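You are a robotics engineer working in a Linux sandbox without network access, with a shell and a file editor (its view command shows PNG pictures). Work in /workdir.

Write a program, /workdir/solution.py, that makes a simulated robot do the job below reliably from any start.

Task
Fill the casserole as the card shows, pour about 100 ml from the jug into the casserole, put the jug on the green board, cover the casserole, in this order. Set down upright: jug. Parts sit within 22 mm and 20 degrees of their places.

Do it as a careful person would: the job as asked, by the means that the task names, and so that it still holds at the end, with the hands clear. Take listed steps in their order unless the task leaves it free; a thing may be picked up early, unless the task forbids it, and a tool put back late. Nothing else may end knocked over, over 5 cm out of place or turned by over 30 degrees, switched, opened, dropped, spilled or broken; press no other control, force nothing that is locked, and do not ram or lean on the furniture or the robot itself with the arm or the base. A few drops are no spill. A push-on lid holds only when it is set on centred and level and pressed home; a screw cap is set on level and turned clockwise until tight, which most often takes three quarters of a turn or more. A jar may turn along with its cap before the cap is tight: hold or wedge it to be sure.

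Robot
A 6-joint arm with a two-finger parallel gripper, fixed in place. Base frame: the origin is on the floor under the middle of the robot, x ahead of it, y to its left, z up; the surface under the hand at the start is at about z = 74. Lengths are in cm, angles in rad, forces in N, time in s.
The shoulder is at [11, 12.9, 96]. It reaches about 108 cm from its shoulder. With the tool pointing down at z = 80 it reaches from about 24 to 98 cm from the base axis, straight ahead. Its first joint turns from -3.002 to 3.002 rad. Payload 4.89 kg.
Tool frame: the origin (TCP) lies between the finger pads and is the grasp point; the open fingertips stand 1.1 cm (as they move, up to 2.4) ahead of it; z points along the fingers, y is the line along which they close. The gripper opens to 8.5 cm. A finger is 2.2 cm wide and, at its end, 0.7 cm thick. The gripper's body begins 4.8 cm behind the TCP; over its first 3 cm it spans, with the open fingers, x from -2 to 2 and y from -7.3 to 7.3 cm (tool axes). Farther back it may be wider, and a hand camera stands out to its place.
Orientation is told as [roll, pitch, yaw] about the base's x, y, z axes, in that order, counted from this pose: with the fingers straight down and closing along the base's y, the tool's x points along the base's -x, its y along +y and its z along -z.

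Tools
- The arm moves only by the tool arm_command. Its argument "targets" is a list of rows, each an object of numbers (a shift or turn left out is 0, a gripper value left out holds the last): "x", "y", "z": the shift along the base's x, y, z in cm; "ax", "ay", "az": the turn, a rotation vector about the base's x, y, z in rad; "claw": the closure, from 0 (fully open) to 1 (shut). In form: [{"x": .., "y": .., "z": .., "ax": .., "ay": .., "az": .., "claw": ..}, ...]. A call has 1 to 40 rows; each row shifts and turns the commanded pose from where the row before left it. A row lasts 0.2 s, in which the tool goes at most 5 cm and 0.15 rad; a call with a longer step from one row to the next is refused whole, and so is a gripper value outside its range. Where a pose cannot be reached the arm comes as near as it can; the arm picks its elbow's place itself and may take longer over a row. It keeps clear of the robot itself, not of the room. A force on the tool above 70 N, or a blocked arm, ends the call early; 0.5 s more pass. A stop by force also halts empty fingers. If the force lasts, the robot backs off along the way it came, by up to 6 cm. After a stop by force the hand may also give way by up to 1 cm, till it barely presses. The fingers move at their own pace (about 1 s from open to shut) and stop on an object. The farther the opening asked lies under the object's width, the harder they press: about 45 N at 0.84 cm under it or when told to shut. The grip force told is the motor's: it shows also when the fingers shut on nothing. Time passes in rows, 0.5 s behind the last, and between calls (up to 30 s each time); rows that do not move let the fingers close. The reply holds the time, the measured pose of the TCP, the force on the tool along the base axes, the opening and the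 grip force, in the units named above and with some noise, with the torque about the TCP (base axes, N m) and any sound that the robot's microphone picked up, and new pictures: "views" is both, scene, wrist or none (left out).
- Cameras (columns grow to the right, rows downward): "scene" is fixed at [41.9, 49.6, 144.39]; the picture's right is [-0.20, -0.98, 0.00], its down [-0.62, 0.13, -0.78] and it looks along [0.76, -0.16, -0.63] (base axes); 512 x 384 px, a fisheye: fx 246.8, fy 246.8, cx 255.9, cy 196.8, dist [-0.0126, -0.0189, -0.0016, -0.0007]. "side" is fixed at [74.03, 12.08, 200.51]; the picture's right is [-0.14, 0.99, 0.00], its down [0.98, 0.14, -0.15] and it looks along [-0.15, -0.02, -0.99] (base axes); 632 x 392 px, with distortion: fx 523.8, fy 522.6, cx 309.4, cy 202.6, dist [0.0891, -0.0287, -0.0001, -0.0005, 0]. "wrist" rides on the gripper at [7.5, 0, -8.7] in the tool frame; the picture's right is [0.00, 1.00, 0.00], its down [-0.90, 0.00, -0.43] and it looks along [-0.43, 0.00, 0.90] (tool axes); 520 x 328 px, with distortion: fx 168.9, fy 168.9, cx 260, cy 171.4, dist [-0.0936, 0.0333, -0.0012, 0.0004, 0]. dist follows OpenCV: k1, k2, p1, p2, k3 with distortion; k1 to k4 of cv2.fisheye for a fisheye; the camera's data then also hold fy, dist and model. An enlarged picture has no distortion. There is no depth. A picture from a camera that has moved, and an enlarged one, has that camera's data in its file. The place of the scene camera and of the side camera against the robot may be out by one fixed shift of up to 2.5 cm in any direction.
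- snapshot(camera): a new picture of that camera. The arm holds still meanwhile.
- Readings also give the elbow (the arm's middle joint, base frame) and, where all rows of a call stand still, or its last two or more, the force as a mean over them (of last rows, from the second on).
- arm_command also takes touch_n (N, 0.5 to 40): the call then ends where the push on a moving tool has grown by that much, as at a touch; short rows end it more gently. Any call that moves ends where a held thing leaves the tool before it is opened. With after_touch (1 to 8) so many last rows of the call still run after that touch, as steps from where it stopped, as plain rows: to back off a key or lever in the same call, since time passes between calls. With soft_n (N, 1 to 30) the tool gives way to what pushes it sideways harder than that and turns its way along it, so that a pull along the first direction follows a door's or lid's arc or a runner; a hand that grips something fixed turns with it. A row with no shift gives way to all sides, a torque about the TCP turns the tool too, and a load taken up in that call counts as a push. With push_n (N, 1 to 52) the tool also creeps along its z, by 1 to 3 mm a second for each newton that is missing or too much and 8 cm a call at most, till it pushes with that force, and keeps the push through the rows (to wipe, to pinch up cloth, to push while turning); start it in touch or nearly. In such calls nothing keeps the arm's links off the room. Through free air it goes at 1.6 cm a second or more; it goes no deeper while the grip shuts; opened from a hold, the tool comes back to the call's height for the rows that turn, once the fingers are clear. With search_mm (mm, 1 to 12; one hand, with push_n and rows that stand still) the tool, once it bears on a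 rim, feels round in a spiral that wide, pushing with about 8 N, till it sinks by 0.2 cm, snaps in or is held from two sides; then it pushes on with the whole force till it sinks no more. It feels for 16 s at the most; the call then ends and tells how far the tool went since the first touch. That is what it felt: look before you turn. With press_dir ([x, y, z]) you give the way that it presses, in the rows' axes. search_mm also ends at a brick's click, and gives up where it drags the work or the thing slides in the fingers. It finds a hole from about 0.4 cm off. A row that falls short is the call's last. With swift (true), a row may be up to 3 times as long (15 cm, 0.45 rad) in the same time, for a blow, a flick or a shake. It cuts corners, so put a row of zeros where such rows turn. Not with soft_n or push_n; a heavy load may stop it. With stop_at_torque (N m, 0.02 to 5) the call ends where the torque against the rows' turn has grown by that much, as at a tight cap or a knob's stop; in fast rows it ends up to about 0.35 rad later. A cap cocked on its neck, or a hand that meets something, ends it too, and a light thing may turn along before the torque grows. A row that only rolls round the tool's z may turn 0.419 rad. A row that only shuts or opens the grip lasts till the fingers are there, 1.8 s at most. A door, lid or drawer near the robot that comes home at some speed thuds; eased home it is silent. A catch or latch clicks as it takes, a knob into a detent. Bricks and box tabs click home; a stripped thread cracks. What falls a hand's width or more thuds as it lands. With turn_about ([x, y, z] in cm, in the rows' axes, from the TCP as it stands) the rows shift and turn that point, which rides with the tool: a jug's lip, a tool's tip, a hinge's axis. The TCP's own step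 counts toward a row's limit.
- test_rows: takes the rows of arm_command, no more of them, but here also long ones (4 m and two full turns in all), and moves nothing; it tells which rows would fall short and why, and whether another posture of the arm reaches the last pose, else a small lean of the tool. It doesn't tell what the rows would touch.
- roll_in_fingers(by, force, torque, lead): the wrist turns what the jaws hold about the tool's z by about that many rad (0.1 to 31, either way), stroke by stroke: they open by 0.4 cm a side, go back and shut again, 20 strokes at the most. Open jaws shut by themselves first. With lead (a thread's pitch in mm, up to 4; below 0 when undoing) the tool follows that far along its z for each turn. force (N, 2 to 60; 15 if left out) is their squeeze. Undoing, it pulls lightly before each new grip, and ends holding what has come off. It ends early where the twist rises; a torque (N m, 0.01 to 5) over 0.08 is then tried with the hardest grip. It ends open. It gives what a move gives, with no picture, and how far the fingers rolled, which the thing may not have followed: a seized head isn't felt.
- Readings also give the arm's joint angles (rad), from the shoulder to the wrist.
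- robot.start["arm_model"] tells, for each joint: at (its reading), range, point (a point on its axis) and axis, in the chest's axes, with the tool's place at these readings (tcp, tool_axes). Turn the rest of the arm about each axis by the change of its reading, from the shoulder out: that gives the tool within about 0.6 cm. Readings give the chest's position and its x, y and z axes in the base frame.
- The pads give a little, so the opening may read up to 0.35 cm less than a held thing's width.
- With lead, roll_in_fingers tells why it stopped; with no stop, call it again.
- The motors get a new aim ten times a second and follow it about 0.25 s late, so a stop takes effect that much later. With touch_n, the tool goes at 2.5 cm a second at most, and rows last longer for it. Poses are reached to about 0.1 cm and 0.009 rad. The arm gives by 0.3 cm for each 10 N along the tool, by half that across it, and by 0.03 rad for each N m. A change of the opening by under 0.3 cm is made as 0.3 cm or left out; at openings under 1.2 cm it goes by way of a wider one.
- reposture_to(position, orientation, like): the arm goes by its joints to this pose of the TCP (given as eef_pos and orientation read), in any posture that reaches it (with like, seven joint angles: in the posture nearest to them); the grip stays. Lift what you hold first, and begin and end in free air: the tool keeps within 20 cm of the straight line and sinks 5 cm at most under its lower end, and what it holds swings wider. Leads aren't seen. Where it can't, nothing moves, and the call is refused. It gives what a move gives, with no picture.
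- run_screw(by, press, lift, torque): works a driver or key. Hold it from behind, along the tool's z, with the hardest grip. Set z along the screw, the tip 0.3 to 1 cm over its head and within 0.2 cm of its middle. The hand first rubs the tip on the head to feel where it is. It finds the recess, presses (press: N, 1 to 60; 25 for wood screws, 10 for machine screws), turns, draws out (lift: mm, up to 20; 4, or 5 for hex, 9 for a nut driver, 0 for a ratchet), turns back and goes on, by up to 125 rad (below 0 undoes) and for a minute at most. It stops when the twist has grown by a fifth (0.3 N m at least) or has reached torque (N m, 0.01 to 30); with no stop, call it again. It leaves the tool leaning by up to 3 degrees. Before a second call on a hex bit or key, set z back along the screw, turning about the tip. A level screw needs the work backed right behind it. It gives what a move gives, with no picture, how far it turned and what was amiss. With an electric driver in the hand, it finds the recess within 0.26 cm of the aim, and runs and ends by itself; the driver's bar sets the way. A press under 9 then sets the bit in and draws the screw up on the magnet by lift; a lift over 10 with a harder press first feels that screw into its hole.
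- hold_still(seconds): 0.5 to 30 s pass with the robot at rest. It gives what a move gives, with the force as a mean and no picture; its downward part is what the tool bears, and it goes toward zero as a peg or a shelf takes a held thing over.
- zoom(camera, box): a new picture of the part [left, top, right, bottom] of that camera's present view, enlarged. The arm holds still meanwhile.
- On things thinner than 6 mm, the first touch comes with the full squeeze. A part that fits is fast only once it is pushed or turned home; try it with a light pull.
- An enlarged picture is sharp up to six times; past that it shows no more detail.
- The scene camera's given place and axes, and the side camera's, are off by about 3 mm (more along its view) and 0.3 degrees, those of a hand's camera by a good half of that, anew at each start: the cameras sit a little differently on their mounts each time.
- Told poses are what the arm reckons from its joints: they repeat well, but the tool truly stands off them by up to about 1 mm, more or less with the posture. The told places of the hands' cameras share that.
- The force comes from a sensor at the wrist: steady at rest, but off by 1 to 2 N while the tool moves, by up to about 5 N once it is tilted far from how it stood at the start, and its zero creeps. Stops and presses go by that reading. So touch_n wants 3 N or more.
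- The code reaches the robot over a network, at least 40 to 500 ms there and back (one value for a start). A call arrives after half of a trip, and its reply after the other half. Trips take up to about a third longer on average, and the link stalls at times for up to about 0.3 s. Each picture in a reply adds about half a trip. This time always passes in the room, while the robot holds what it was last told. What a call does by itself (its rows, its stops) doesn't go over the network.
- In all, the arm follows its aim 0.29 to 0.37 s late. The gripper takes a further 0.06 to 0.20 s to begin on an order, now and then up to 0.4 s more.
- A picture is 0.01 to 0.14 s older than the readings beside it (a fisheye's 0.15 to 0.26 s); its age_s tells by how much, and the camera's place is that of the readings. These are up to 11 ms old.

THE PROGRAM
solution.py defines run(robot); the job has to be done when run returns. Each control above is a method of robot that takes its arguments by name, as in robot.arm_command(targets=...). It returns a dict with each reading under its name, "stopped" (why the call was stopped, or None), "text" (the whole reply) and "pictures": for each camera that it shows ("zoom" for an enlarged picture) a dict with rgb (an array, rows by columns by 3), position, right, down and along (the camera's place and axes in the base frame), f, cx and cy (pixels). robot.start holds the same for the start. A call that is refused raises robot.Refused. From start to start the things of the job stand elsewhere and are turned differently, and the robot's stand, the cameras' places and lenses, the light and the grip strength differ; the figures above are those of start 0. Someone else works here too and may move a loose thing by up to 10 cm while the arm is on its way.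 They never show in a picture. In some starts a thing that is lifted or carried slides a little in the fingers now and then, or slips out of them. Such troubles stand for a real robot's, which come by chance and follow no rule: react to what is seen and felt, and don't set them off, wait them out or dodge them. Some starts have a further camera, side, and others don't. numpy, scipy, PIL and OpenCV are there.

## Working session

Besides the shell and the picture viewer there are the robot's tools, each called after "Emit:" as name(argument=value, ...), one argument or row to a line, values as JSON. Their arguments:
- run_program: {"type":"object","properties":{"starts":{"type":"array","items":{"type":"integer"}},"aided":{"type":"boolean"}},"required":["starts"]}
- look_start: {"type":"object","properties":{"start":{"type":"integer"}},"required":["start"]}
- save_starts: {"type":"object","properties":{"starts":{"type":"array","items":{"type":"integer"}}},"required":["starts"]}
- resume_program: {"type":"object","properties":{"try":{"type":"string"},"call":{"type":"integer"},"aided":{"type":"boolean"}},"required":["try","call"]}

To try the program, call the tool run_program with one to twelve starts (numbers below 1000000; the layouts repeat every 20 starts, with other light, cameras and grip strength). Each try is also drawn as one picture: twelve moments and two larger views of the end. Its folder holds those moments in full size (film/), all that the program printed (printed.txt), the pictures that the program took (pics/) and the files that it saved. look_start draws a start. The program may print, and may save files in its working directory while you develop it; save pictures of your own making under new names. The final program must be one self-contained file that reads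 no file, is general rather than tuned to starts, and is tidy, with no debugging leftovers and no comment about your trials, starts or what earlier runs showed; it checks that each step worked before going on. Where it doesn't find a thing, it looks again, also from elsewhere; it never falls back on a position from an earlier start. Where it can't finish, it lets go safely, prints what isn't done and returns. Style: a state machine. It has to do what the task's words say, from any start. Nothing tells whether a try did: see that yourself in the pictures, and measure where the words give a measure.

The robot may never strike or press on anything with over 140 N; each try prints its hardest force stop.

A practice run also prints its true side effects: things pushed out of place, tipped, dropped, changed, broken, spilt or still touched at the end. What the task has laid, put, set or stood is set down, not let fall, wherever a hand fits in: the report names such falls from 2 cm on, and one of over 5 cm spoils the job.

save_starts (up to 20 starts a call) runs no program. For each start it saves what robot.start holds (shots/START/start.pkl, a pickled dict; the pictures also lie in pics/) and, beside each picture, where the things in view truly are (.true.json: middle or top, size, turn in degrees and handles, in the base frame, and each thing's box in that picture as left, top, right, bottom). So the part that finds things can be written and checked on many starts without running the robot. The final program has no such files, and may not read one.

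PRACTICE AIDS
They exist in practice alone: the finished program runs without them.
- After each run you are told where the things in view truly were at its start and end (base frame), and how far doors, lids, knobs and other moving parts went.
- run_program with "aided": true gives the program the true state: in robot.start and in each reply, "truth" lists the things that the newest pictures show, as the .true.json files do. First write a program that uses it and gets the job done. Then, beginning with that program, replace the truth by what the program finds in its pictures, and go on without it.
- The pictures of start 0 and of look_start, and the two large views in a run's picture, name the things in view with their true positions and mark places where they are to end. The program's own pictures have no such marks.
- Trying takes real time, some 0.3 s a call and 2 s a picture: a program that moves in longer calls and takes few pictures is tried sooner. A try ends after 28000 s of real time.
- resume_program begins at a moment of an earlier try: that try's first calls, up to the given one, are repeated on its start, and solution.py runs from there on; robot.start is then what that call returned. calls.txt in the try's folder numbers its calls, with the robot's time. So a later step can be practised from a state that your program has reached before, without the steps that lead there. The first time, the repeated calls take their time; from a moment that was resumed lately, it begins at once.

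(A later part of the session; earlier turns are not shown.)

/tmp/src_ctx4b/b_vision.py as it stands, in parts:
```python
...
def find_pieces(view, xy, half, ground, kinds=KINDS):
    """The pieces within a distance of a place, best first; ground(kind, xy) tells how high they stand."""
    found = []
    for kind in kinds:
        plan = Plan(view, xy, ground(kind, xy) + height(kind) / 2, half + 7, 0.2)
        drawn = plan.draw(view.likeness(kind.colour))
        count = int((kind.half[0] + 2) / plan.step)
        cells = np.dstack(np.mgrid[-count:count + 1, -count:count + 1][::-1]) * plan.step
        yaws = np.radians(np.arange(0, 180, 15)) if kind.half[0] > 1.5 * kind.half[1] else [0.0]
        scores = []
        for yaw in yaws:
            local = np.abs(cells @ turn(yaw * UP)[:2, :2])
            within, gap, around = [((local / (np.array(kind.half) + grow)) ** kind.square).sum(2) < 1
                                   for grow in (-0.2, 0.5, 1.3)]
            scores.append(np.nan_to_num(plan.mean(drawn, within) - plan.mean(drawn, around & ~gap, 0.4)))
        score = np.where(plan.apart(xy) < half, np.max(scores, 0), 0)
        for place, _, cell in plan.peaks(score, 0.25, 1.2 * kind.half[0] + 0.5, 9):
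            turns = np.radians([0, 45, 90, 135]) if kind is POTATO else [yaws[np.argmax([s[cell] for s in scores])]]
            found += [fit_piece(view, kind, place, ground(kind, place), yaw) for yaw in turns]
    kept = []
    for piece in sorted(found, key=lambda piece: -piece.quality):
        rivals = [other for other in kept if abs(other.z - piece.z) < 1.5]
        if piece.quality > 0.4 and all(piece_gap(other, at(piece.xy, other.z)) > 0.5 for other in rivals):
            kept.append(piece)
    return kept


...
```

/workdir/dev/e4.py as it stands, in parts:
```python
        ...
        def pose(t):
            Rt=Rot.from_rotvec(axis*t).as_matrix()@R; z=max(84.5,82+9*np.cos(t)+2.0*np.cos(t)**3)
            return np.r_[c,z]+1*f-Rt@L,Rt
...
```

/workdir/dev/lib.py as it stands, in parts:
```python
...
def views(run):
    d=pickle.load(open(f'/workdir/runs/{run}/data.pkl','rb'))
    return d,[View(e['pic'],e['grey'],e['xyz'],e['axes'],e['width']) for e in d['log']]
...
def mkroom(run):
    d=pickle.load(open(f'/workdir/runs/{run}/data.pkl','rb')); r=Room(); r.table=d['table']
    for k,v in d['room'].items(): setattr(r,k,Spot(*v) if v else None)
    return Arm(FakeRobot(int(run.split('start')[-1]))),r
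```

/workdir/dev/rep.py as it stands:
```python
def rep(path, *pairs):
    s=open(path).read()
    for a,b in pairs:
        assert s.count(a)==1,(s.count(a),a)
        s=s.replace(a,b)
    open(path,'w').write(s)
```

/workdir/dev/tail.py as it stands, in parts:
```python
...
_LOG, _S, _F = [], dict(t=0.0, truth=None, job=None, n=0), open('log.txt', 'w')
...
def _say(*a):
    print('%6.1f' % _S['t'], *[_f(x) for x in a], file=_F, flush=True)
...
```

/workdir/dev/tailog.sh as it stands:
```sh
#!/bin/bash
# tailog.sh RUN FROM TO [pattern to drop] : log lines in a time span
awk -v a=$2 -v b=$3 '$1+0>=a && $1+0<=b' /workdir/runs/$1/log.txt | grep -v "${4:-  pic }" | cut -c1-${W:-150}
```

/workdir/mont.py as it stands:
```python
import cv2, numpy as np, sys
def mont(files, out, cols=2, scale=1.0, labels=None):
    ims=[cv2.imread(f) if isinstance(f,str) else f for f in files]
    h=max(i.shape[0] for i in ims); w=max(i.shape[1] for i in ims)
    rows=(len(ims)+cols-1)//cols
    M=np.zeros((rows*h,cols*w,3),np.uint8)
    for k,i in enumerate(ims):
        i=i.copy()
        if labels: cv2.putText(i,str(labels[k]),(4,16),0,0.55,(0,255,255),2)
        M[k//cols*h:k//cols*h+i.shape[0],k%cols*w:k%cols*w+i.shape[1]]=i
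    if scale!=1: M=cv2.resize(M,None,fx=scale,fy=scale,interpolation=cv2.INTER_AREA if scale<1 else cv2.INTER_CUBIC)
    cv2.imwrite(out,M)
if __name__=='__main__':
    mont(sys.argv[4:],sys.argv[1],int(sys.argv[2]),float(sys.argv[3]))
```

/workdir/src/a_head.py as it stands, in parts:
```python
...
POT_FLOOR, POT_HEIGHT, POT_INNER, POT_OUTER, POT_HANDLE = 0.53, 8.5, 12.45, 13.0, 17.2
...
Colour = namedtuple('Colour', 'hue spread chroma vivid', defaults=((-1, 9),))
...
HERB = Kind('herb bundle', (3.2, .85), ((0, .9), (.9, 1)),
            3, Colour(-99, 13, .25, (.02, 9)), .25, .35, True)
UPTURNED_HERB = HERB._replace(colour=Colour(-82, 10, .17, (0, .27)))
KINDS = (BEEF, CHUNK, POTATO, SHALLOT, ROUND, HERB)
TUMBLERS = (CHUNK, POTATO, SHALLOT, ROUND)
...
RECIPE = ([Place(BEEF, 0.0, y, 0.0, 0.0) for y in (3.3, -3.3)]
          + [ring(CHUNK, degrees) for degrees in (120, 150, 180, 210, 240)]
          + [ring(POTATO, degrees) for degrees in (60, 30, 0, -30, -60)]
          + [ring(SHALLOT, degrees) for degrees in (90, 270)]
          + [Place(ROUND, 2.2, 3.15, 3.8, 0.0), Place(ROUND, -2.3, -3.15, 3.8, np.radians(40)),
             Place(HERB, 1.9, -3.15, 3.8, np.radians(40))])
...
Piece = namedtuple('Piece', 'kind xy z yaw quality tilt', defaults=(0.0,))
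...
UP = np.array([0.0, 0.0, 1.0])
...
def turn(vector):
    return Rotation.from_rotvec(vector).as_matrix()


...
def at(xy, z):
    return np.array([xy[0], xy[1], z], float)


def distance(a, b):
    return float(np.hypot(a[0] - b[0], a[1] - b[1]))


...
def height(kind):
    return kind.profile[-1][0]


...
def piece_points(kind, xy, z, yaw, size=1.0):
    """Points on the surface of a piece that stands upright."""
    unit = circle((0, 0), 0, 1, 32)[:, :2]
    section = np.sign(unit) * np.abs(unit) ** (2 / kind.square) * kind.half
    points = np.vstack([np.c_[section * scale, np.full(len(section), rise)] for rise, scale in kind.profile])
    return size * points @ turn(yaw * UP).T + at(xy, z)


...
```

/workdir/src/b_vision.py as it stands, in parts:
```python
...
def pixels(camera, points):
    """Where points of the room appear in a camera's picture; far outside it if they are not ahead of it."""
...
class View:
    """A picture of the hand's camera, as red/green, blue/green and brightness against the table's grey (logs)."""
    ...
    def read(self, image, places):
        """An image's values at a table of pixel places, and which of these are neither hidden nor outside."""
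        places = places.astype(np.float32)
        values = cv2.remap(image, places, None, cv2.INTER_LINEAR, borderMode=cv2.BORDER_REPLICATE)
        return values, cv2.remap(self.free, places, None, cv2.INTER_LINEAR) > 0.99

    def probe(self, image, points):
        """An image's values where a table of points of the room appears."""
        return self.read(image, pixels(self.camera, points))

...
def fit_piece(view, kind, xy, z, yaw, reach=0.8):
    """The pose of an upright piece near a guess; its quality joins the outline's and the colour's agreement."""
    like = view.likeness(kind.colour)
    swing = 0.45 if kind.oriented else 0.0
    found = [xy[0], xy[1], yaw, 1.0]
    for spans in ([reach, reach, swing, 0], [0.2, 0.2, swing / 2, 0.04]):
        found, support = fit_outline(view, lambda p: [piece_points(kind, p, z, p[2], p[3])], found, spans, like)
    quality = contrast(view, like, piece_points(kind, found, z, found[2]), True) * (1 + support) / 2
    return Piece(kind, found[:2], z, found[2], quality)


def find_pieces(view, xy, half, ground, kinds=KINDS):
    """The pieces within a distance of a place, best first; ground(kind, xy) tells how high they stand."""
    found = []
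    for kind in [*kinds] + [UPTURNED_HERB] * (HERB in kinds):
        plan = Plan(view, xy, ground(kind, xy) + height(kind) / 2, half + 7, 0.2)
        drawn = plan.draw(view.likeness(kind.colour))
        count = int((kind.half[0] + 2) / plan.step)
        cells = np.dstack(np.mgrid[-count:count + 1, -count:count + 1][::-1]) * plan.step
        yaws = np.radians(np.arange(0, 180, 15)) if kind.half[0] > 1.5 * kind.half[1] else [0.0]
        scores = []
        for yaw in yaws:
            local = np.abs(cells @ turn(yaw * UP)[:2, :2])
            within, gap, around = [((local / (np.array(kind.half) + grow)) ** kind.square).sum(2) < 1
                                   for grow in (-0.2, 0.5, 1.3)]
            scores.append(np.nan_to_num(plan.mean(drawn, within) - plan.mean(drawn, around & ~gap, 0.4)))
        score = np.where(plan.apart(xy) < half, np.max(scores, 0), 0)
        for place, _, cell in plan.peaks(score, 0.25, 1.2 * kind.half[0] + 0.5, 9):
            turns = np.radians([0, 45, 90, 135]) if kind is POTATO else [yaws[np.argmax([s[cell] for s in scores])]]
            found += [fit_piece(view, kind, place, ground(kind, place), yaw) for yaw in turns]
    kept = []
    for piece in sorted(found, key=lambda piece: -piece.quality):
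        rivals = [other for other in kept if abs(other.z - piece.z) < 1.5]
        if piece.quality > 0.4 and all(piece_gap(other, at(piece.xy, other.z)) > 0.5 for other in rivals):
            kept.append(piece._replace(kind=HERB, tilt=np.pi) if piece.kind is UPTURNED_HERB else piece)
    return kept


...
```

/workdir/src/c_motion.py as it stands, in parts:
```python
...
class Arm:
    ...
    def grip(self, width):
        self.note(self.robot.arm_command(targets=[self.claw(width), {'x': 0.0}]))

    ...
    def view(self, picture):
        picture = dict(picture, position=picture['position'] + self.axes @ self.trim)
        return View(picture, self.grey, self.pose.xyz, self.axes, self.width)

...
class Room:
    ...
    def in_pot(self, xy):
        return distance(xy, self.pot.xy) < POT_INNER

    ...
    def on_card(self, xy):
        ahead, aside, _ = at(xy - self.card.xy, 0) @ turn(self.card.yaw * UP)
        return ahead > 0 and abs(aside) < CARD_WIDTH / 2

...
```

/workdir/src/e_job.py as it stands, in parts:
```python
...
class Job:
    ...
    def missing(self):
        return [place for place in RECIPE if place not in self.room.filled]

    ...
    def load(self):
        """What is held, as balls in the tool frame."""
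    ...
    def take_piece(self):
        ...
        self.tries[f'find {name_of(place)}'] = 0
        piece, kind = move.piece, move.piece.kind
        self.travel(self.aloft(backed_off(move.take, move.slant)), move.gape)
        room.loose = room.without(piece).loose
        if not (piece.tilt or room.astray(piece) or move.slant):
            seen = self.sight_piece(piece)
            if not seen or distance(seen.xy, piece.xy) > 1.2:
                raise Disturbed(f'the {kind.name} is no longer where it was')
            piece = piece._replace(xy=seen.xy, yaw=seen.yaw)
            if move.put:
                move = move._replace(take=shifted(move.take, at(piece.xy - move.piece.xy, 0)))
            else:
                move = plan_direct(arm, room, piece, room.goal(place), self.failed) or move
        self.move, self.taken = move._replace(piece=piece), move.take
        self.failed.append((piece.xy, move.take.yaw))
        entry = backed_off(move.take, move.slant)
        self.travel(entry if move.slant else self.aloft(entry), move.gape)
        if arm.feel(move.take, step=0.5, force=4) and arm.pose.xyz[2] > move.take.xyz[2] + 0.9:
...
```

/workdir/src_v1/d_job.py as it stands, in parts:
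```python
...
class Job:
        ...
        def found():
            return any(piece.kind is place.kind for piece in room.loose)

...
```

Emit:
run_program(
  starts=[60,73],
  aided=true,
)

```text
start 60: the program ran to its end; ended at 795 s after 367 calls; force stops 0; side effects: none; picture: runs/041_start60/film.png
truly, at the start (base frame, cm): casserole middle [69.1, 12.6, 78.3], turned -93.0 degrees; seared beef joint middle [66.6, -20.4, 76.7], turned 19.0 degrees; seared beef joint middle [79.1, -16.9, 76.7], turned 13.0 degrees; carrot chunk middle [70.8, -46.9, 76.2], turned 73.0 degrees; carrot chunk middle [76.9, -45.2, 76.2], turned 19.0 degrees; carrot chunk middle [83.1, -43.5, 76.2], turned 159.0 degrees; carrot chunk middle [89.2, -41.8, 76.2], turned 68.0 degrees; carrot chunk middle [69.1, -40.9, 76.2], turned 61.0 degrees; potato half middle [67.4, -34.8, 76.0], turned 107.0 degrees; potato half middle [73.5, -33.1, 76.0], turned -163.0 degrees; potato half middle [79.7, -31.4, 76.0], turned 131.0 degrees; potato half middle [85.9, -29.6, 76.0], turned 52.0 degrees; potato half middle [87.6, -35.7, 76.0], turned 122.0 degrees; peeled shallot middle [75.2, -39.1, 76.4], turned 22.0 degrees; peeled shallot middle [81.4, -37.4, 76.4], turned 103.0 degrees; carrot round middle [65.6, -28.3, 75.4], turned 129.0 degrees
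truly, at the end (base frame, cm): casserole middle [69.1, 12.6, 78.3], turned -93.0 degrees; seared beef joint middle [65.8, 12.7, 76.4], turned 86.0 degrees; seared beef joint middle [72.5, 12.4, 76.4], turned 87.0 degrees; carrot chunk middle [65.0, 20.6, 75.9], turned 46.0 degrees; carrot chunk middle [73.9, 20.1, 75.9], turned 79.0 degrees; carrot chunk middle [76.9, 16.8, 75.9], turned -144.0 degrees; carrot chunk middle [69.6, 21.5, 75.9], turned 34.0 degrees; carrot chunk middle [61.6, 17.5, 75.9], turned 61.0 degrees; potato half middle [61.3, 8.5, 75.8], turned 31.0 degrees; potato half middle [64.4, 4.9, 75.8], turned -125.0 degrees; potato half middle [69.0, 3.7, 75.8], turned 83.0 degrees; potato half middle [73.4, 4.8, 75.8], turned -60.0 degrees; potato half middle [76.7, 7.8, 75.8], turned 138.0 degrees; peeled shallot middle [60.3, 13.0, 76.2], turned 48.0 degrees; peeled shallot middle [77.9, 12.3, 76.2], turned 130.0 degrees; carrot round middle [66.2, 15.1, 78.9], turned 146.0 degrees
133 again: the fingers closed on no carrot chunk
394 again: the arm was stopped (stopped in row 8: the held thing left the tool; the commanded pose is now the measured one)
603 herb leaf; 640 herb stems; 679 herb leaf; 718 herb leaf; 757 herb leaf;

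start 73: the program ran to its end; ended at 711 s after 322 calls; force stops 0; side effects: none; picture: runs/041_start73/film.png
truly, at the start (base frame, cm): casserole middle [69.2, 18.7, 78.3], turned -89.0 degrees; seared beef joint middle [65.3, -16.1, 76.7], turned -104.0 degrees; seared beef joint middle [61.5, -28.5, 76.7], turned -109.0 degrees; carrot chunk middle [40.7, -5.2, 76.2], turned -50.0 degrees; carrot chunk middle [38.9, -11.3, 76.2], turned -104.0 degrees; carrot chunk middle [37.0, -17.5, 76.2], turned 36.0 degrees; carrot chunk middle [35.1, -23.6, 76.2], turned -54.0 degrees; carrot chunk middle [46.8, -7.1, 76.2], turned -62.0 degrees; potato half middle [52.8, -8.9, 76.0], turned -16.0 degrees; potato half middle [50.9, -15.1, 76.0], turned 74.0 degrees; potato half middle [49.0, -21.2, 76.0], turned 9.0 degrees; potato half middle [47.1, -27.3, 76.0], turned -71.0 degrees; potato half middle [41.1, -25.4, 76.0], turned -1.0 degrees; peeled shallot middle [44.9, -13.2, 76.4], turned -101.0 degrees; peeled shallot middle [43.0, -19.3, 76.4], turned -20.0 degrees; carrot round middle [59.2, -10.9, 75.4], turned 6.0 degrees
truly, at the end (base frame, cm): casserole middle [69.2, 18.7, 78.3], turned -89.0 degrees; seared beef joint middle [65.9, 18.7, 76.4], turned -90.0 degrees; seared beef joint middle [72.5, 18.9, 76.4], turned -89.0 degrees; carrot chunk middle [64.6, 26.3, 75.9], turned -100.0 degrees; carrot chunk middle [69.1, 27.5, 75.9], turned 6.0 degrees; carrot chunk middle [73.5, 26.5, 75.9], turned 127.0 degrees; carrot chunk middle [76.7, 23.2, 75.9], turned 16.0 degrees; carrot chunk middle [61.3, 23.1, 75.9], turned -81.0 degrees; potato half middle [69.5, 9.8, 75.8], turned -87.0 degrees; potato half middle [61.5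, 14.1, 75.8], turned 33.0 degrees; potato half middle [77.0, 14.4, 75.8], turned -28.0 degrees; potato half middle [73.9, 11.1, 75.8], turned -58.0 degrees; potato half middle [64.9, 10.7, 75.8], turned 61.0 degrees; peeled shallot middle [60.1, 18.6, 76.2], turned -80.0 degrees; peeled shallot middle [78.0, 18.8, 76.2], turned 9.0 degrees; carrot round middle [65.9, 20.9, 78.9], turned 13.0 degrees
258 again: the fingers closed on no potato half
524 herb leaf; 561 herb leaf; 600 herb leaf; 621 again: the arm was stopped (stopped in row 8: the held thing left the tool; the commanded pose is now the measured one)
626 herb stems; 669 herb leaf;
```

```bash
cd /workdir && W=170 dev/tailog.sh 041_start60 603 720 'STATE decide\|find_board\|pic ' | cut -c1-200 | head -70; W=170 dev/tailog.sh 041_start73 524 625 'STATE decide\|find_board\|pic ' | cut -c1-200 | head -70
```

```text
 603.0   # [66.08 15.06 88.09] y-8 p-0 r0 w4.36/4.30 0.1N [-0.1  0.1  0. ] 
 603.0 STATE check_piece
 603.0      find_pieces -> [carrot round[66.17 15.16] z78.37 y0 q0.91]
 603.0 STATE choose_piece
 603.0      plan_detour -> [0.15, herb bundle[ 74.67 -25.77] z74.84 y105 q0.75 T180, [ 74.38 -24.68  77.56] y-75 p45 r0, 3.50, 0, [ 66.34 -23.89  77.24] y-75 p-60 r0, 3.5
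 603.0 STATE take_piece
 607.9   # [ 74.35 -24.68  88.04] y-75 p45 r0 w3.56/3.50 0.2N [ 2.7 -1.2 -1.1] 
 609.0   # [ 74.36 -24.67  88.04] y-75 p45 r0 w3.56/3.50 0.0N [ 2.4 -1.2 -0.9] 
 613.9   # [ 74.38 -24.68  77.58] y-75 p45 r0 w3.56/3.50 0.0N [ 2.6 -1.5 -0.5] 
 613.9      find_pieces -> [herb bundle[ 74.75 -25.57] z74.84 y103 q0.57]
 616.8   # [ 74.38 -24.68  77.59] y-75 p45 r0 w1.84/1.35 10.9N [ 2.4 -1.5 -0.1] 
 618.7   # [ 74.36 -24.64  88.  ] y-75 p45 r0 w1.84/1.35 10.5N [ 2.3 -1.4 -1.2] 
 618.7 STATE set_aside
 622.6   # [ 66.42 -24.    88.  ] y-75 p-60 r0 w1.84/1.35 10.7N [-3.5  1.5  4.1] 
 626.9   # [ 66.42 -23.81  79.17] y-75 p-60 r0 w1.84/1.35 10.5N [-3.9  1.4  4.3] 
 628.6   # [ 66.33 -23.79  78.32] y-75 p-60 r0 w1.84/1.35 10.7N [-4.3  1.5  4.3] stopped in row 6: the force on the tool changed by as much as was asked; the commanded po
 629.7   # [ 66.34 -23.79  78.29] y-75 p-60 r0 w1.84/1.35 10.8N [-3.6  1.4  4.6] stopped in row 2: the force on the tool changed by as much as was asked; the commanded po
 633.4   # [ 67.33 -27.14  77.88] y-75 p-60 r0 w1.84/1.35 11.0N [-4.   1.9  4.1] 
 635.0   # [ 67.34 -27.14  77.88] y-75 p-60 r0 w2.56/2.54 0.0N [-4.1  2.   4.3] 
 636.7   # [ 67.33 -27.15  88.05] y-75 p-60 r0 w2.56/2.54 0.0N [-3.7  1.8  3.5] 
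 636.7 STATE count_pieces
 639.8   # [ 73.82 -29.76 106.87] y-24 p-3 r0 w8.51/8.51 0.1N [-0.3  0.   0.6] 
 639.8      find_pieces -> [herb bundle[ 66.93 -25.67] z74.84 y106 q0.49 T180]
 639.8 STATE choose_piece
 639.8      plan_detour -> [0.14, herb bundle[ 66.93 -25.67] z74.84 y106 q0.49 T180, [ 66.61 -24.58  77.56] y-74 p45 r0, 3.50, 0, [ 66.47 -23.75  77.24] y-74 p-60 r0, 3.5
 639.8 STATE take_piece
 648.2   # [ 66.62 -24.57  88.06] y-74 p45 r0 w3.53/3.50 0.0N [ 2.8 -1.7 -1. ] 
 649.3   # [ 66.63 -24.56  87.94] y-74 p45 r-0 w3.53/3.50 0.0N [ 2.9 -1.8 -0.5] 
 654.2   # [ 66.63 -24.57  77.7 ] y-74 p45 r-0 w3.53/3.50 0.1N [ 2.4 -1.7 -0.5] 
 654.2      find_pieces -> []
 656.5   # [ 66.61 -24.58  77.74] y-74 p45 r0 w1.80/1.35 9.6N [ 2.4 -1.9  0.3] 
 658.4   # [ 66.58 -24.53  88.01] y-74 p45 r-0 w1.80/1.35 9.8N [ 2.  -1.7 -1.5] 
 658.4 STATE set_aside
 662.3   # [ 66.48 -23.78  87.96] y-74 p-60 r0 w1.80/1.35 9.4N [-3.4  1.6  4.3] 
 666.6   # [ 66.44 -23.75  79.3 ] y-74 p-60 r0 w1.80/1.35 9.6N [-3.7  1.4  4.2] 
 668.2   # [ 66.45 -23.68  78.63] y-74 p-60 r0 w1.80/1.35 9.9N [-3.8  1.5  3.8] stopped in row 5: the force on the tool changed by as much as was asked; the commanded pos
 669.3   # [ 66.44 -23.69  78.58] y-74 p-60 r0 w1.80/1.35 9.5N [-4.1  1.6  4.1] stopped in row 2: the force on the tool changed by as much as was asked; the commanded pos
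 673.0   # [ 67.4  -27.09  78.16] y-73 p-60 r-0 w1.80/1.35 9.9N [-4.5  1.8  3.7] 
 674.5   # [ 67.4  -27.09  78.16] y-73 p-60 r-0 w2.52/2.50 0.1N [-4.5  2.   3.9] 
 676.2   # [ 67.46 -27.09  88.02] y-74 p-60 r-0 w2.52/2.50 0.0N [-3.8  1.7  4. ] 
 676.2 STATE count_pieces
 679.4   # [ 73.82 -29.64 106.85] y-24 p-3 r0 w8.51/8.51 0.0N [-0.6  0.2  0.3] 
 679.4      find_pieces -> [herb bundle[ 66.97 -25.73] z74.84 y108 q0.73]
 679.4 STATE choose_piece
 679.4      plan_detour -> [0.14, herb bundle[ 66.97 -25.73] z74.84 y108 q0.73 T180, [ 66.63 -24.66  77.56] y-72 p45 r0, 3.50, 0, [ 67.43 -27.33  77.24] y-72 p-60 r0, 3.5
 679.4 STATE take_piece
 686.0   # [ 66.64 -24.73  88.01] y-72 p45 r-0 w3.47/3.50 0.0N [ 2.7 -1.9 -0.8] 
 687.3   # [ 66.65 -24.66  87.98] y-72 p45 r-0 w3.47/3.50 0.3N [ 2.8 -1.9 -0.7] 
 692.2   # [ 66.65 -24.63  77.53] y-73 p45 r0 w3.47/3.50 0.0N [ 2.4 -1.5 -0.6] 
 692.2      find_pieces -> [herb bundle[ 67.14 -25.76] z74.84 y106 q0.51]
 695.0   # [ 66.64 -24.63  77.53] y-73 p45 r0 w1.84/1.35 10.2N [ 2.6 -1.5 -0.7] 
 697.0   # [ 66.6  -24.65  88.02] y-73 p45 r0 w1.84/1.35 10.9N [ 2.9 -1.8 -1.4] 
 697.0 STATE set_aside
 700.9   # [ 67.45 -27.34  88.08] y-73 p-60 r0 w1.84/1.35 10.4N [-3.6  1.8  3.7] 
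 705.2   # [ 67.47 -27.34  79.27] y-72 p-60 r-0 w1.84/1.35 11.1N [-3.5  1.7  4.5] 
 706.9   # [ 67.48 -27.33  78.37] y-72 p-61 r-0 w1.84/1.35 11.1N [-3.9  1.7  5.3] stopped in row 5: the force on the tool changed by as much as was asked; the commanded p
 708.0   # [ 67.47 -27.3   78.34] y-72 p-60 r-0 w1.84/1.35 10.6N [-3.9  1.4  5.2] stopped in row 2: the force on the tool changed by as much as was asked; the commanded p
 711.7   # [ 68.51 -30.65  77.87] y-72 p-60 r-0 w1.84/1.35 10.8N [-3.8  2.3  4.4] 
 713.2   # [ 68.51 -30.65  77.87] y-72 p-60 r-0 w2.56/2.54 0.1N [-4.1  1.9  4.3] 
 714.9   # [ 68.52 -30.67  88.09] y-72 p-60 r-0 w2.56/2.54 0.1N [-3.4  1.4  4.1] 
 714.9 STATE count_pieces
 718.1   # [ 73.81 -29.81 106.93] y-24 p-3 r0 w8.51/8.51 0.1N [0.  0.1 0.6] 
 718.1      find_pieces -> [herb bundle[ 68.22 -29.62] z74.84 y108 q0.49]
 718.1 STATE choose_piece
 718.1      plan_detour -> [0.13, herb bundle[ 68.22 -29.62] z74.84 y108 q0.49 T180, [ 67.88 -28.55  77.56] y-72 p45 r0, 3.50, 0, [ 72.42 -22.1   77.24] y-72 p-60 r0, 3.5
 718.1 STATE take_piece
 528.9   # [ 55.06 -19.73  88.08] y-17 p45 r0 w3.52/3.50 0.2N [1.  0.7 0.4] 
 530.1   # [ 55.06 -19.71  88.07] y-18 p45 r-0 w3.52/3.50 0.1N [0.9 0.7 0.3] 
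 535.1   # [ 55.04 -19.67  77.61] y-18 p45 r0 w3.52/3.50 0.1N [0.9 0.4 0.6] 
 535.1      find_pieces -> [herb bundle[ 56.13 -19.97] z74.88 y162 q0.65]
 538.0   # [ 55.04 -19.68  77.65] y-17 p45 r0 w1.80/1.35 14.5N [0.7 0.3 0.5] 
 540.0   # [ 55.08 -19.72  88.01] y-17 p45 r0 w1.80/1.35 14.5N [ 0.7  0.7 -0.5] 
 540.0 STATE set_aside
 544.0   # [ 46.56 -11.9   88.09] y-17 p-60 r-0 w1.80/1.35 14.9N [ 0.9 -0.4 -1.9] 
 548.4   # [ 46.54 -11.87  79.19] y-18 p-60 r-0 w1.80/1.35 15.3N [ 1.   0.2 -1.2] 
 549.9   # [ 46.55 -11.85  78.61] y-18 p-60 r-0 w1.80/1.35 14.6N [ 1.  -0.2 -1.1] stopped in row 5: the force on the tool changed by as much as was asked; the commanded p
 551.1   # [ 46.53 -11.84  78.58] y-17 p-60 r0 w1.80/1.35 14.5N [ 0.6 -0.2 -1.9] stopped in row 3: the force on the tool changed by as much as was asked; the commanded po
 554.9   # [ 49.87 -12.95  78.17] y-18 p-60 r0 w1.80/1.35 14.4N [ 0.6 -0.1 -1.9] 
 556.6   # [ 49.93 -12.92  78.15] y-17 p-60 r-0 w2.52/2.50 0.0N [ 0.8  0.2 -2. ] 
 558.4   # [ 49.9  -12.89  88.07] y-17 p-60 r-0 w2.52/2.50 0.0N [ 0.7  0.  -1.9] 
 558.4 STATE count_pieces
 561.2   # [ 48.29 -17.   106.97] y-22 p-3 r0 w8.53/8.53 0.1N [ 0.4  0.6 -0.8] 
 561.2      find_pieces -> [herb bundle[ 48.74 -12.59] z74.88 y162 q0.55]
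 561.2 STATE choose_piece
 561.2      plan_detour -> [0.07, herb bundle[ 48.74 -12.59] z74.88 y162 q0.55 T180, [ 50.06 -13.01  77.28] y-18 p-60 r0, 3.50, 0, [45.94 -7.35 77.6 ] y-78 p45 r0, -3.50]
 561.2 STATE take_piece
 567.7   # [ 50.06 -13.    88.08] y-18 p-60 r0 w3.52/3.50 0.1N [ 0.5 -0.1 -1.5] 
 568.9   # [ 50.07 -12.99  88.08] y-17 p-60 r0 w3.52/3.50 0.1N [ 0.4  0.1 -1.6] 
 574.1   # [ 50.07 -13.02  77.33] y-17 p-60 r0 w3.52/3.50 0.0N [ 0.4  0.1 -1.6] 
 574.1      find_pieces -> [herb bundle[ 48.75 -12.39] z74.88 y163 q0.65 T180]
 576.9   # [ 50.08 -13.03  77.31] y-18 p-60 r0 w1.80/1.35 14.5N [ 0.7  0.3 -1.7] 
 578.9   # [ 50.08 -12.99  88.06] y-18 p-60 r0 w1.80/1.35 14.8N [ 0.5  0.2 -1.9] 
 578.9 STATE set_aside
 583.3   # [45.95 -7.41 88.05] y-78 p45 r-0 w1.80/1.35 14.3N [-0.3  0.4 -0.5] 
 587.5   # [45.89 -7.42 79.61] y-78 p45 r0 w1.80/1.35 14.9N [ 0.1  0.9 -0.4] 
 589.2   # [45.92 -7.42 78.71] y-77 p45 r0 w1.80/1.35 14.9N [-0.1  0.3  0.9] stopped in row 6: the force on the tool changed by as much as was asked; the commanded pose n
 590.4   # [45.92 -7.4  78.71] y-78 p45 r0 w1.80/1.35 14.3N [0.6 0.8 0.9] stopped in row 3: the force on the tool changed by as much as was asked; the commanded pose now 
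 594.1   # [45.13 -4.01 78.27] y-77 p45 r0 w1.80/1.35 14.5N [ 0.3  0.5 -0.6] 
 595.5   # [45.14 -4.01 78.27] y-77 p45 r0 w2.52/2.50 0.0N [ 0.2  0.6 -0.4] 
 597.3   # [45.18 -4.02 88.06] y-77 p45 r0 w2.52/2.50 0.1N [-0.1  0.3 -0.9] 
 597.3 STATE count_pieces
 600.5   # [ 48.31 -17.04 106.97] y-22 p-3 r0 w8.53/8.53 0.0N [ 0.   0.8 -1. ] 
 600.5      find_pieces -> [herb bundle[45.28 -5.01] z74.88 y102 q0.79]
 600.5 STATE choose_piece
 600.5      plan_detour -> [0.20, herb bundle[45.28 -5.01] z74.88 y102 q0.79 T180, [45.03 -3.91 77.6 ] y-78 p45 r0, 3.50, 0, [ 42.07 -11.69  77.28] y-78 p-60 r0, 3.50]
 600.5 STATE take_piece
 607.8   # [45.   -3.88 88.11] y-78 p45 r0 w3.52/3.50 0.0N [ 0.5  0.6 -0.6] 
 609.0   # [45.03 -3.94 88.02] y-78 p45 r0 w3.52/3.50 0.0N [ 0.   0.6 -0.6] 
 613.9   # [45.06 -3.93 77.52] y-78 p45 r-0 w3.52/3.50 0.1N [0.1 0.7 0. ] 
 613.9      find_pieces -> []
 616.9   # [45.06 -3.93 77.53] y-78 p45 r-0 w1.80/1.35 14.1N [0.3 0.7 0.2] 
 618.9   # [45.02 -3.97 88.13] y-78 p45 r-0 w1.80/1.35 14.4N [ 0.1  0.4 -1.1] 
 618.9 STATE set_aside
 621.1   # [43.37 -8.25 88.02] y-77 p-14 r-0 w1.35/1.35 0.0N [ 0.7  0.3 -0.7] stopped in row 8: the held thing left the tool; the commanded pose is now the measured one [
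 621.1 DISTURBED the arm was stopped (stopped in row 8: the held thing left the tool; the commanded pose is now the measured one)
 621.1 STATE recover
 622.5   # [43.38 -8.26 88.02] y-77 p-14 r-0 w2.15/2.15 0.0N [ 0.4  0.2 -0.5] 
 623.7   # [43.39 -8.24 88.1 ] y-77 p-14 r-0 w2.15/2.15 0.1N [ 0.9  0.2 -0.2] 
 623.7 STATE count_pieces
```

```bash
cd /workdir && cat > dev/t42.py <<'E'
exec(open('dev/lib.py').read())
def stats(v,p):
    loc=np.array([(x,y,0) for x in np.linspace(-2.2,2.2,27) for y in np.linspace(-.4,.4,7)])@turn(p.yaw*UP).T+at(p.xy,p.z+.9)
    c,s=v.probe(cv2.GaussianBlur(v.colour,(0,0),.8),loc[None]); c=c[0]
    h=np.degrees(np.arctan2(c[:,1],c[:,0])); ch=np.hypot(c[:,0],c[:,1])
    return np.median([h,ch,c[:,2],ch*np.exp(c[:,2])],1)
def crop(v,xy,z,half=5):
    u=pixels(v.camera,at(xy,z)); im=v.camera['rgb'][...,::-1]
    r=np.linalg.norm(pixels(v.camera,at(xy,z)+half*v.camera['right'])-u)
    M=np.float32([[80/r,0,80-u[0]*80/r],[0,80/r,80-u[1]*80/r]])
    return cv2.warpAffine(im,M,(160,160),flags=cv2.INTER_CUBIC)
ims=[];labs=[]
for run,t0 in (('041_start60',600),('041_start73',520)):
    d,V=views(run); L=d['log']; arm,room=mkroom(run)
    for i,e in enumerate(L):
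        if e['t']>t0 and e['by'] in('survey_board','sight_piece'):
            ps=find_pieces(V[i],room.board.xy if e['by'][1]=='u' else e['xyz'][:2],22 if e['by'][1]=='u' else 4,room.ground,[HERB._replace(colour=Colour(-92, 20, .2, (-1, .6)))])
            for p in ps[:1]:
                print(run,i,e['by'],round(p.quality,2),stats(V[i],p)); ims.append(crop(V[i],p.xy,75.5)); labs.append(str(i))
mont(ims,'v/a.png',8,1,labels=labs)
E
python dev/t42.py
```

```text
041_start60 75 sight_piece 0.87 [-94.16   0.27  -0.39   0.19]
041_start60 76 survey_board 0.8 [-82.79   0.35  -0.76   0.16]
041_start60 77 sight_piece 0.66 [-78.3    0.26  -1.01   0.09]
041_start60 78 survey_board 0.73 [-95.18   0.47  -0.26   0.36]
041_start60 79 sight_piece 0.89 [-93.31   0.27  -0.58   0.15]
041_start60 80 survey_board 0.81 [-83.03   0.36  -0.85   0.15]
041_start60 81 sight_piece 0.69 [-78.69   0.25  -1.     0.09]
041_start60 82 survey_board 0.74 [-95.24   0.49  -0.22   0.38]
041_start60 83 sight_piece 0.78 [-95.89   0.54  -0.37   0.37]
041_start60 84 sight_piece 0.86 [-95.58   0.49  -0.82   0.22]
041_start73 64 sight_piece 0.81 [-94.82   0.31  -0.47   0.19]
041_start73 65 survey_board 0.79 [-85.22   0.34  -0.9    0.14]
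041_start73 66 sight_piece 0.84 [-83.57   0.31  -0.97   0.12]
041_start73 67 survey_board 0.79 [-96.73   0.47  -0.33   0.33]
041_start73 68 sight_piece 0.54 [-93.96   0.19  -0.28   0.12]
041_start73 69 survey_board 0.87 [-84.66   0.38  -0.94   0.14]
041_start73 70 sight_piece 0.7 [-82.07   0.24  -1.12   0.08]
041_start73 71 survey_board 0.77 [-98.12   0.47  -0.44   0.3 ]
041_start73 72 sight_piece 0.75 [-97.28   0.52  -0.57   0.29]
041_start73 73 sight_piece 0.81 [-97.19   0.52  -0.9    0.22]
```

View /workdir/v/a.png

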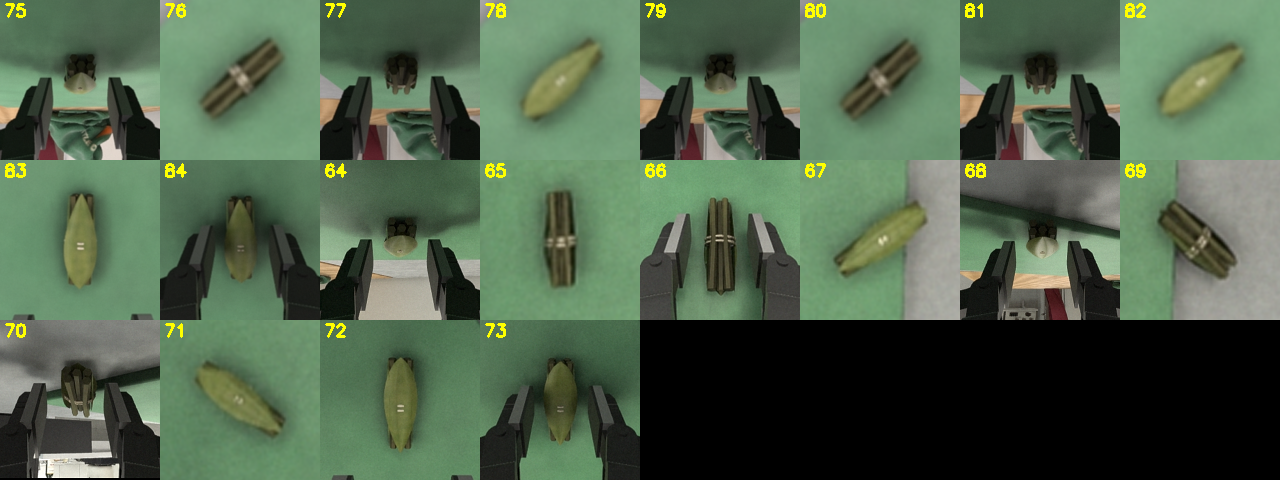

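```bash
cd /workdir && python - <<'E'
exec(open('dev/rep.py').read())
rep('src/a_head.py',
('''UPTURNED_HERB = HERB._replace(colour=Colour(-82, 10, .17, (0, .27)))
''',''),
('Colour(-99, 13, .25, (.02, 9))','Colour(-93, 18, .22, (.01, .55))'))
rep('src/b_vision.py',
('''    for kind in [*kinds] + [UPTURNED_HERB] * (HERB in kinds):
''','''    for kind in kinds:
'''),
('''            kept.append(piece._replace(kind=HERB, tilt=np.pi) if piece.kind is UPTURNED_HERB else piece)
''','''            kept.append(piece)
'''),
('''    return Piece(kind, found[:2], z, found[2], quality)
''','''    piece = Piece(kind, found[:2], z, found[2], quality)
    return piece._replace(tilt=np.pi) if kind is HERB and stems_up(view, piece) else piece


def stems_up(view, herb):
    """Whether the herb bundle shows its stems, which are more red than green, and not its leaf."""
    core = piece_points(HERB, herb.xy, herb.z + height(HERB) / 2, herb.yaw, 0.5)
    return np.median(view.probe(view.colour[..., 0], core[None])[0]) > 0
'''))
rep('src/e_job.py',
('''            piece = piece._replace(xy=seen.xy, yaw=seen.yaw)
''','''            if seen.tilt:
                room.loose.append(seen)
                return self.decide
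            piece = piece._replace(xy=seen.xy, yaw=seen.yaw)
'''))
E
cat > dev/t41.py <<'E'
exec(open('dev/lib.py').read())
def red(view,herb):
    core = piece_points(HERB, herb.xy, herb.z + height(HERB) / 2, herb.yaw, 0.5)
    return np.median(view.probe(view.colour[..., 0], core[None])[0])
for run in sys.argv[1:]:
    d=pickle.load(open(run+'/data.pkl','rb')); L=d['log']; arm,room=mkroom(run[5:]); room.filled=list(RECIPE[:2])
    pick=[i for i,e in enumerate(L) if e['by'] in('survey_board','count_pieces','lookouts','search_piece','play')][-14:]+[i for i,e in enumerate(L) if e['by']=='look_into_casserole'][-3:]+[i for i,e in enumerate(L) if e['by']=='check_piece'][-5::2]
    out=[]
    for i in pick:
        e=L[i]; v=View(e['pic'],e['grey'],e['xyz'],e['axes'],e['width'])
        xy,half=(room.pot.xy,POT_INNER) if e['by'] in('look_into_casserole','check_piece') else (e['xyz'][:2],26)
        out.append('%d%s:'%(i,e['by'][:2])+','.join('%s(%.0f %.0f)q%.0f r%+.0f'%('P' if room.in_pot(p.xy) else 'C' if room.on_card(p.xy) else '',*p.xy,100*p.quality,100*red(v,p)) for p in find_pieces(v,xy,half,room.ground,[HERB])))
    print(run[5:],' '.join(out))
E
(python dev/t41.py runs/032_start6* runs/041* > /tmp/a.txt &  python dev/t41.py runs/032_start7* runs/039_start67 > /tmp/b.txt; wait); cat /tmp/a.txt /tmp/b.txt
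```

```text
032_start64 7lo: 8su:(23 -65)q77 r-7 42su:(23 -65)q75 r-7 50su:(23 -65)q75 r-7 74su: 75lo:P(60 -53)q73 r-3 90su: 73lo:P(60 -53)q86 r-6 59ch: 65ch: 72ch:P(60 -53)q85 r-6
032_start65 7lo: 8su:(83 -36)q77 r-5 64su: 65lo:P(64 7)q75 r-3 80su: 63lo:P(64 7)q87 r-5 49ch: 55ch: 62ch:P(64 7)q89 r-5
032_start69 7lo: 8su:(32 -58)q77 r-6 33su:(32 -58)q76 r-6 50su:(32 -58)q77 r-6 64su:(32 -58)q77 r-6 79su: 80lo:P(58 -43)q69 r-3 95su: 78lo:P(58 -42)q81 r-6 59ch: 70ch: 77ch:P(58 -42)q83 r-6
041_start60 7lo: 8su:(75 -26)q76 r-4 21su:(75 -26)q76 r-4 50su:(75 -26)q77 r-5 55su:(75 -26)q75 r-4 76su:(67 -26)q75 r+4 78su:(67 -26)q73 r-5 80su:(68 -30)q76 r+4 82su:(73 -25)q76 r-5 88su: 51lo: 56lo: 87lo:P(66 11)q75 r-5 65ch: 71ch: 86ch:P(66 11)q79 r-5
041_start73 7lo: 8su:(56 -20)q77 r-6 33su:(56 -20)q74 r-6 65su:(49 -13)q75 r+3 67su:(45 -5)q81 r-6 69su:(45 -1)q82 r+3 71su:(39 -20)q78 r-7 77su: 76lo:P(66 17)q76 r-5 54ch: 60ch: 75ch:P(66 17)q79 r-5
032_start72 7lo: 8su:(46 -63)q80 r-5 64su: 65lo:P(67 -43)q73 r-3 80su: 63lo:P(67 -42)q85 r-6 49ch: 55ch: 62ch:P(67 -43)q73 r-6
032_start73 7lo: 8su:(56 -20)q77 r-6 51su:(56 -20)q73 r-7 69su: 70lo:P(66 16)q68 r-4 85su: 68lo:P(66 16)q80 r-5 49ch: 60ch: 67ch:P(66 17)q78 r-6
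032_start74 7lo: 8su:(74 -36)q77 r-5 42su:(74 -36)q77 r-5 50su:(74 -36)q78 r-5 74su: 75lo:P(66 10)q71 r-3 90su: 73lo:P(66 10)q79 r-5 59ch: 65ch: 72ch:P(66 10)q86 r-5
032_start76 7lo: 8lo:(56 -13)q61 r-8 9su:(56 -13)q78 r-6 22su:(56 -13)q79 r-6 35se:(56 -13)q79 r-6 45lo:(56 -13)q56 r-8 46lo:(56 -13)q71 r-6 50lo: 51lo: 52se:(56 -13)q76 r-6 62lo:(56 -13)q57 r-8 63lo:(56 -13)q71 r-7 64lo: 65lo: 59lo: 60lo: 61lo: 17ch: 28ch: 34ch:
032_start77 8lo: 9su:(33 -59)q78 r-5 65su: 66lo:P(66 -42)q71 r-3 81su: 64lo:P(67 -41)q86 r-5 50ch: 56ch: 63ch:P(67 -42)q81 r-6
032_start78 7lo: 8su:(23 -65)q78 r-6 33su:(23 -65)q77 r-6 69su: 70lo:P(57 -44)q72 r-3 85su: 68lo:P(57 -43)q78 r-6 54ch: 60ch: 67ch:P(57 -44)q80 r-6
032_start79 7lo: 8su:(57 -28)q78 r-5 64su: 65lo:P(65 11)q72 r-2 80su: 63lo:P(65 11)q84 r-5 49ch: 55ch: 62ch:P(65 11)q83 r-5
039_start67 135su:(62 -9)q70 r+4 136co:(62 -9)q68 r+3 140se: 144se: 145lo:(61 -9)q47 r+3 146lo: 147lo: 148lo: 149se:(62 -9)q73 r+5 153se:(62 -9)q81 r+5 154lo: 155lo: 156lo: 157lo: 150lo: 151lo: 152lo: 100ch: 120ch: 132ch:
```

```bash
cd /workdir && python - <<'E'
exec(open('dev/rep.py').read())
rep('src/b_vision.py',
('''    """Whether the herb bundle shows its stems, which are more red than green, and not its leaf."""
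''','''    """Whether the herb bundle shows its stems, which are duller and browner than its leaf."""
'''),
('''    return np.median(view.probe(view.colour[..., 0], core[None])[0]) > 0
''','''    red, blue, shade = np.median(view.probe(view.colour, core[None])[0][0], 0)
    return red > 0 and np.hypot(red, blue) * np.exp(shade) < 0.22
'''))
E
cat > dev/x_herb2.py <<'E'
import random as _rnd
def DEV(job):
    arm, room = job.arm, job.room
    rng = _rnd.Random(int(abs(arm.pose.xyz[0]) * 1000) + 1)
    follow = arm.follow; n = [0]
    def f(poses, width=None, rest=1, **o):
        if job.held is HERB and not o and n[0] < 6 and len(poses) > 2 and _S['state'] == 'place_piece' and poses[-1].xyz[2] > 87:
            k = rng.randint(max(1, len(poses) // 3), len(poses))
            n[0] += 1
            w = arm.asked
            follow(poses[:k - 1] or poses[:1], None, 0)
            follow(poses[k - 1:k] * 2, w + 1.6, 1); arm.grip(w)
            _say('FORCED DROP', job.held, arm.pose); print('drop at %.0f' % distance(arm.pose.xyz, room.pot.xy), end=' ')
            return 'forced'
        return follow(poses, width, rest, **o)
    arm.follow = f
    choose = job.choose_piece
    def choose_piece():
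        herbs = [p for p in room.loose if p.kind is HERB]
        if job.missing()[0].kind is HERB and herbs:
            print('%.0f' % _S['t'], 'stems' if herbs[0].tilt else 'leaf', 'in pot' * room.in_pot(herbs[0].xy), end='; ')
        return choose()
    job.choose_piece = choose_piece
    job.take_jug = lambda: None
E
./mk.sh dev/x_herb2.py
```

```text
2029 solution.py
```

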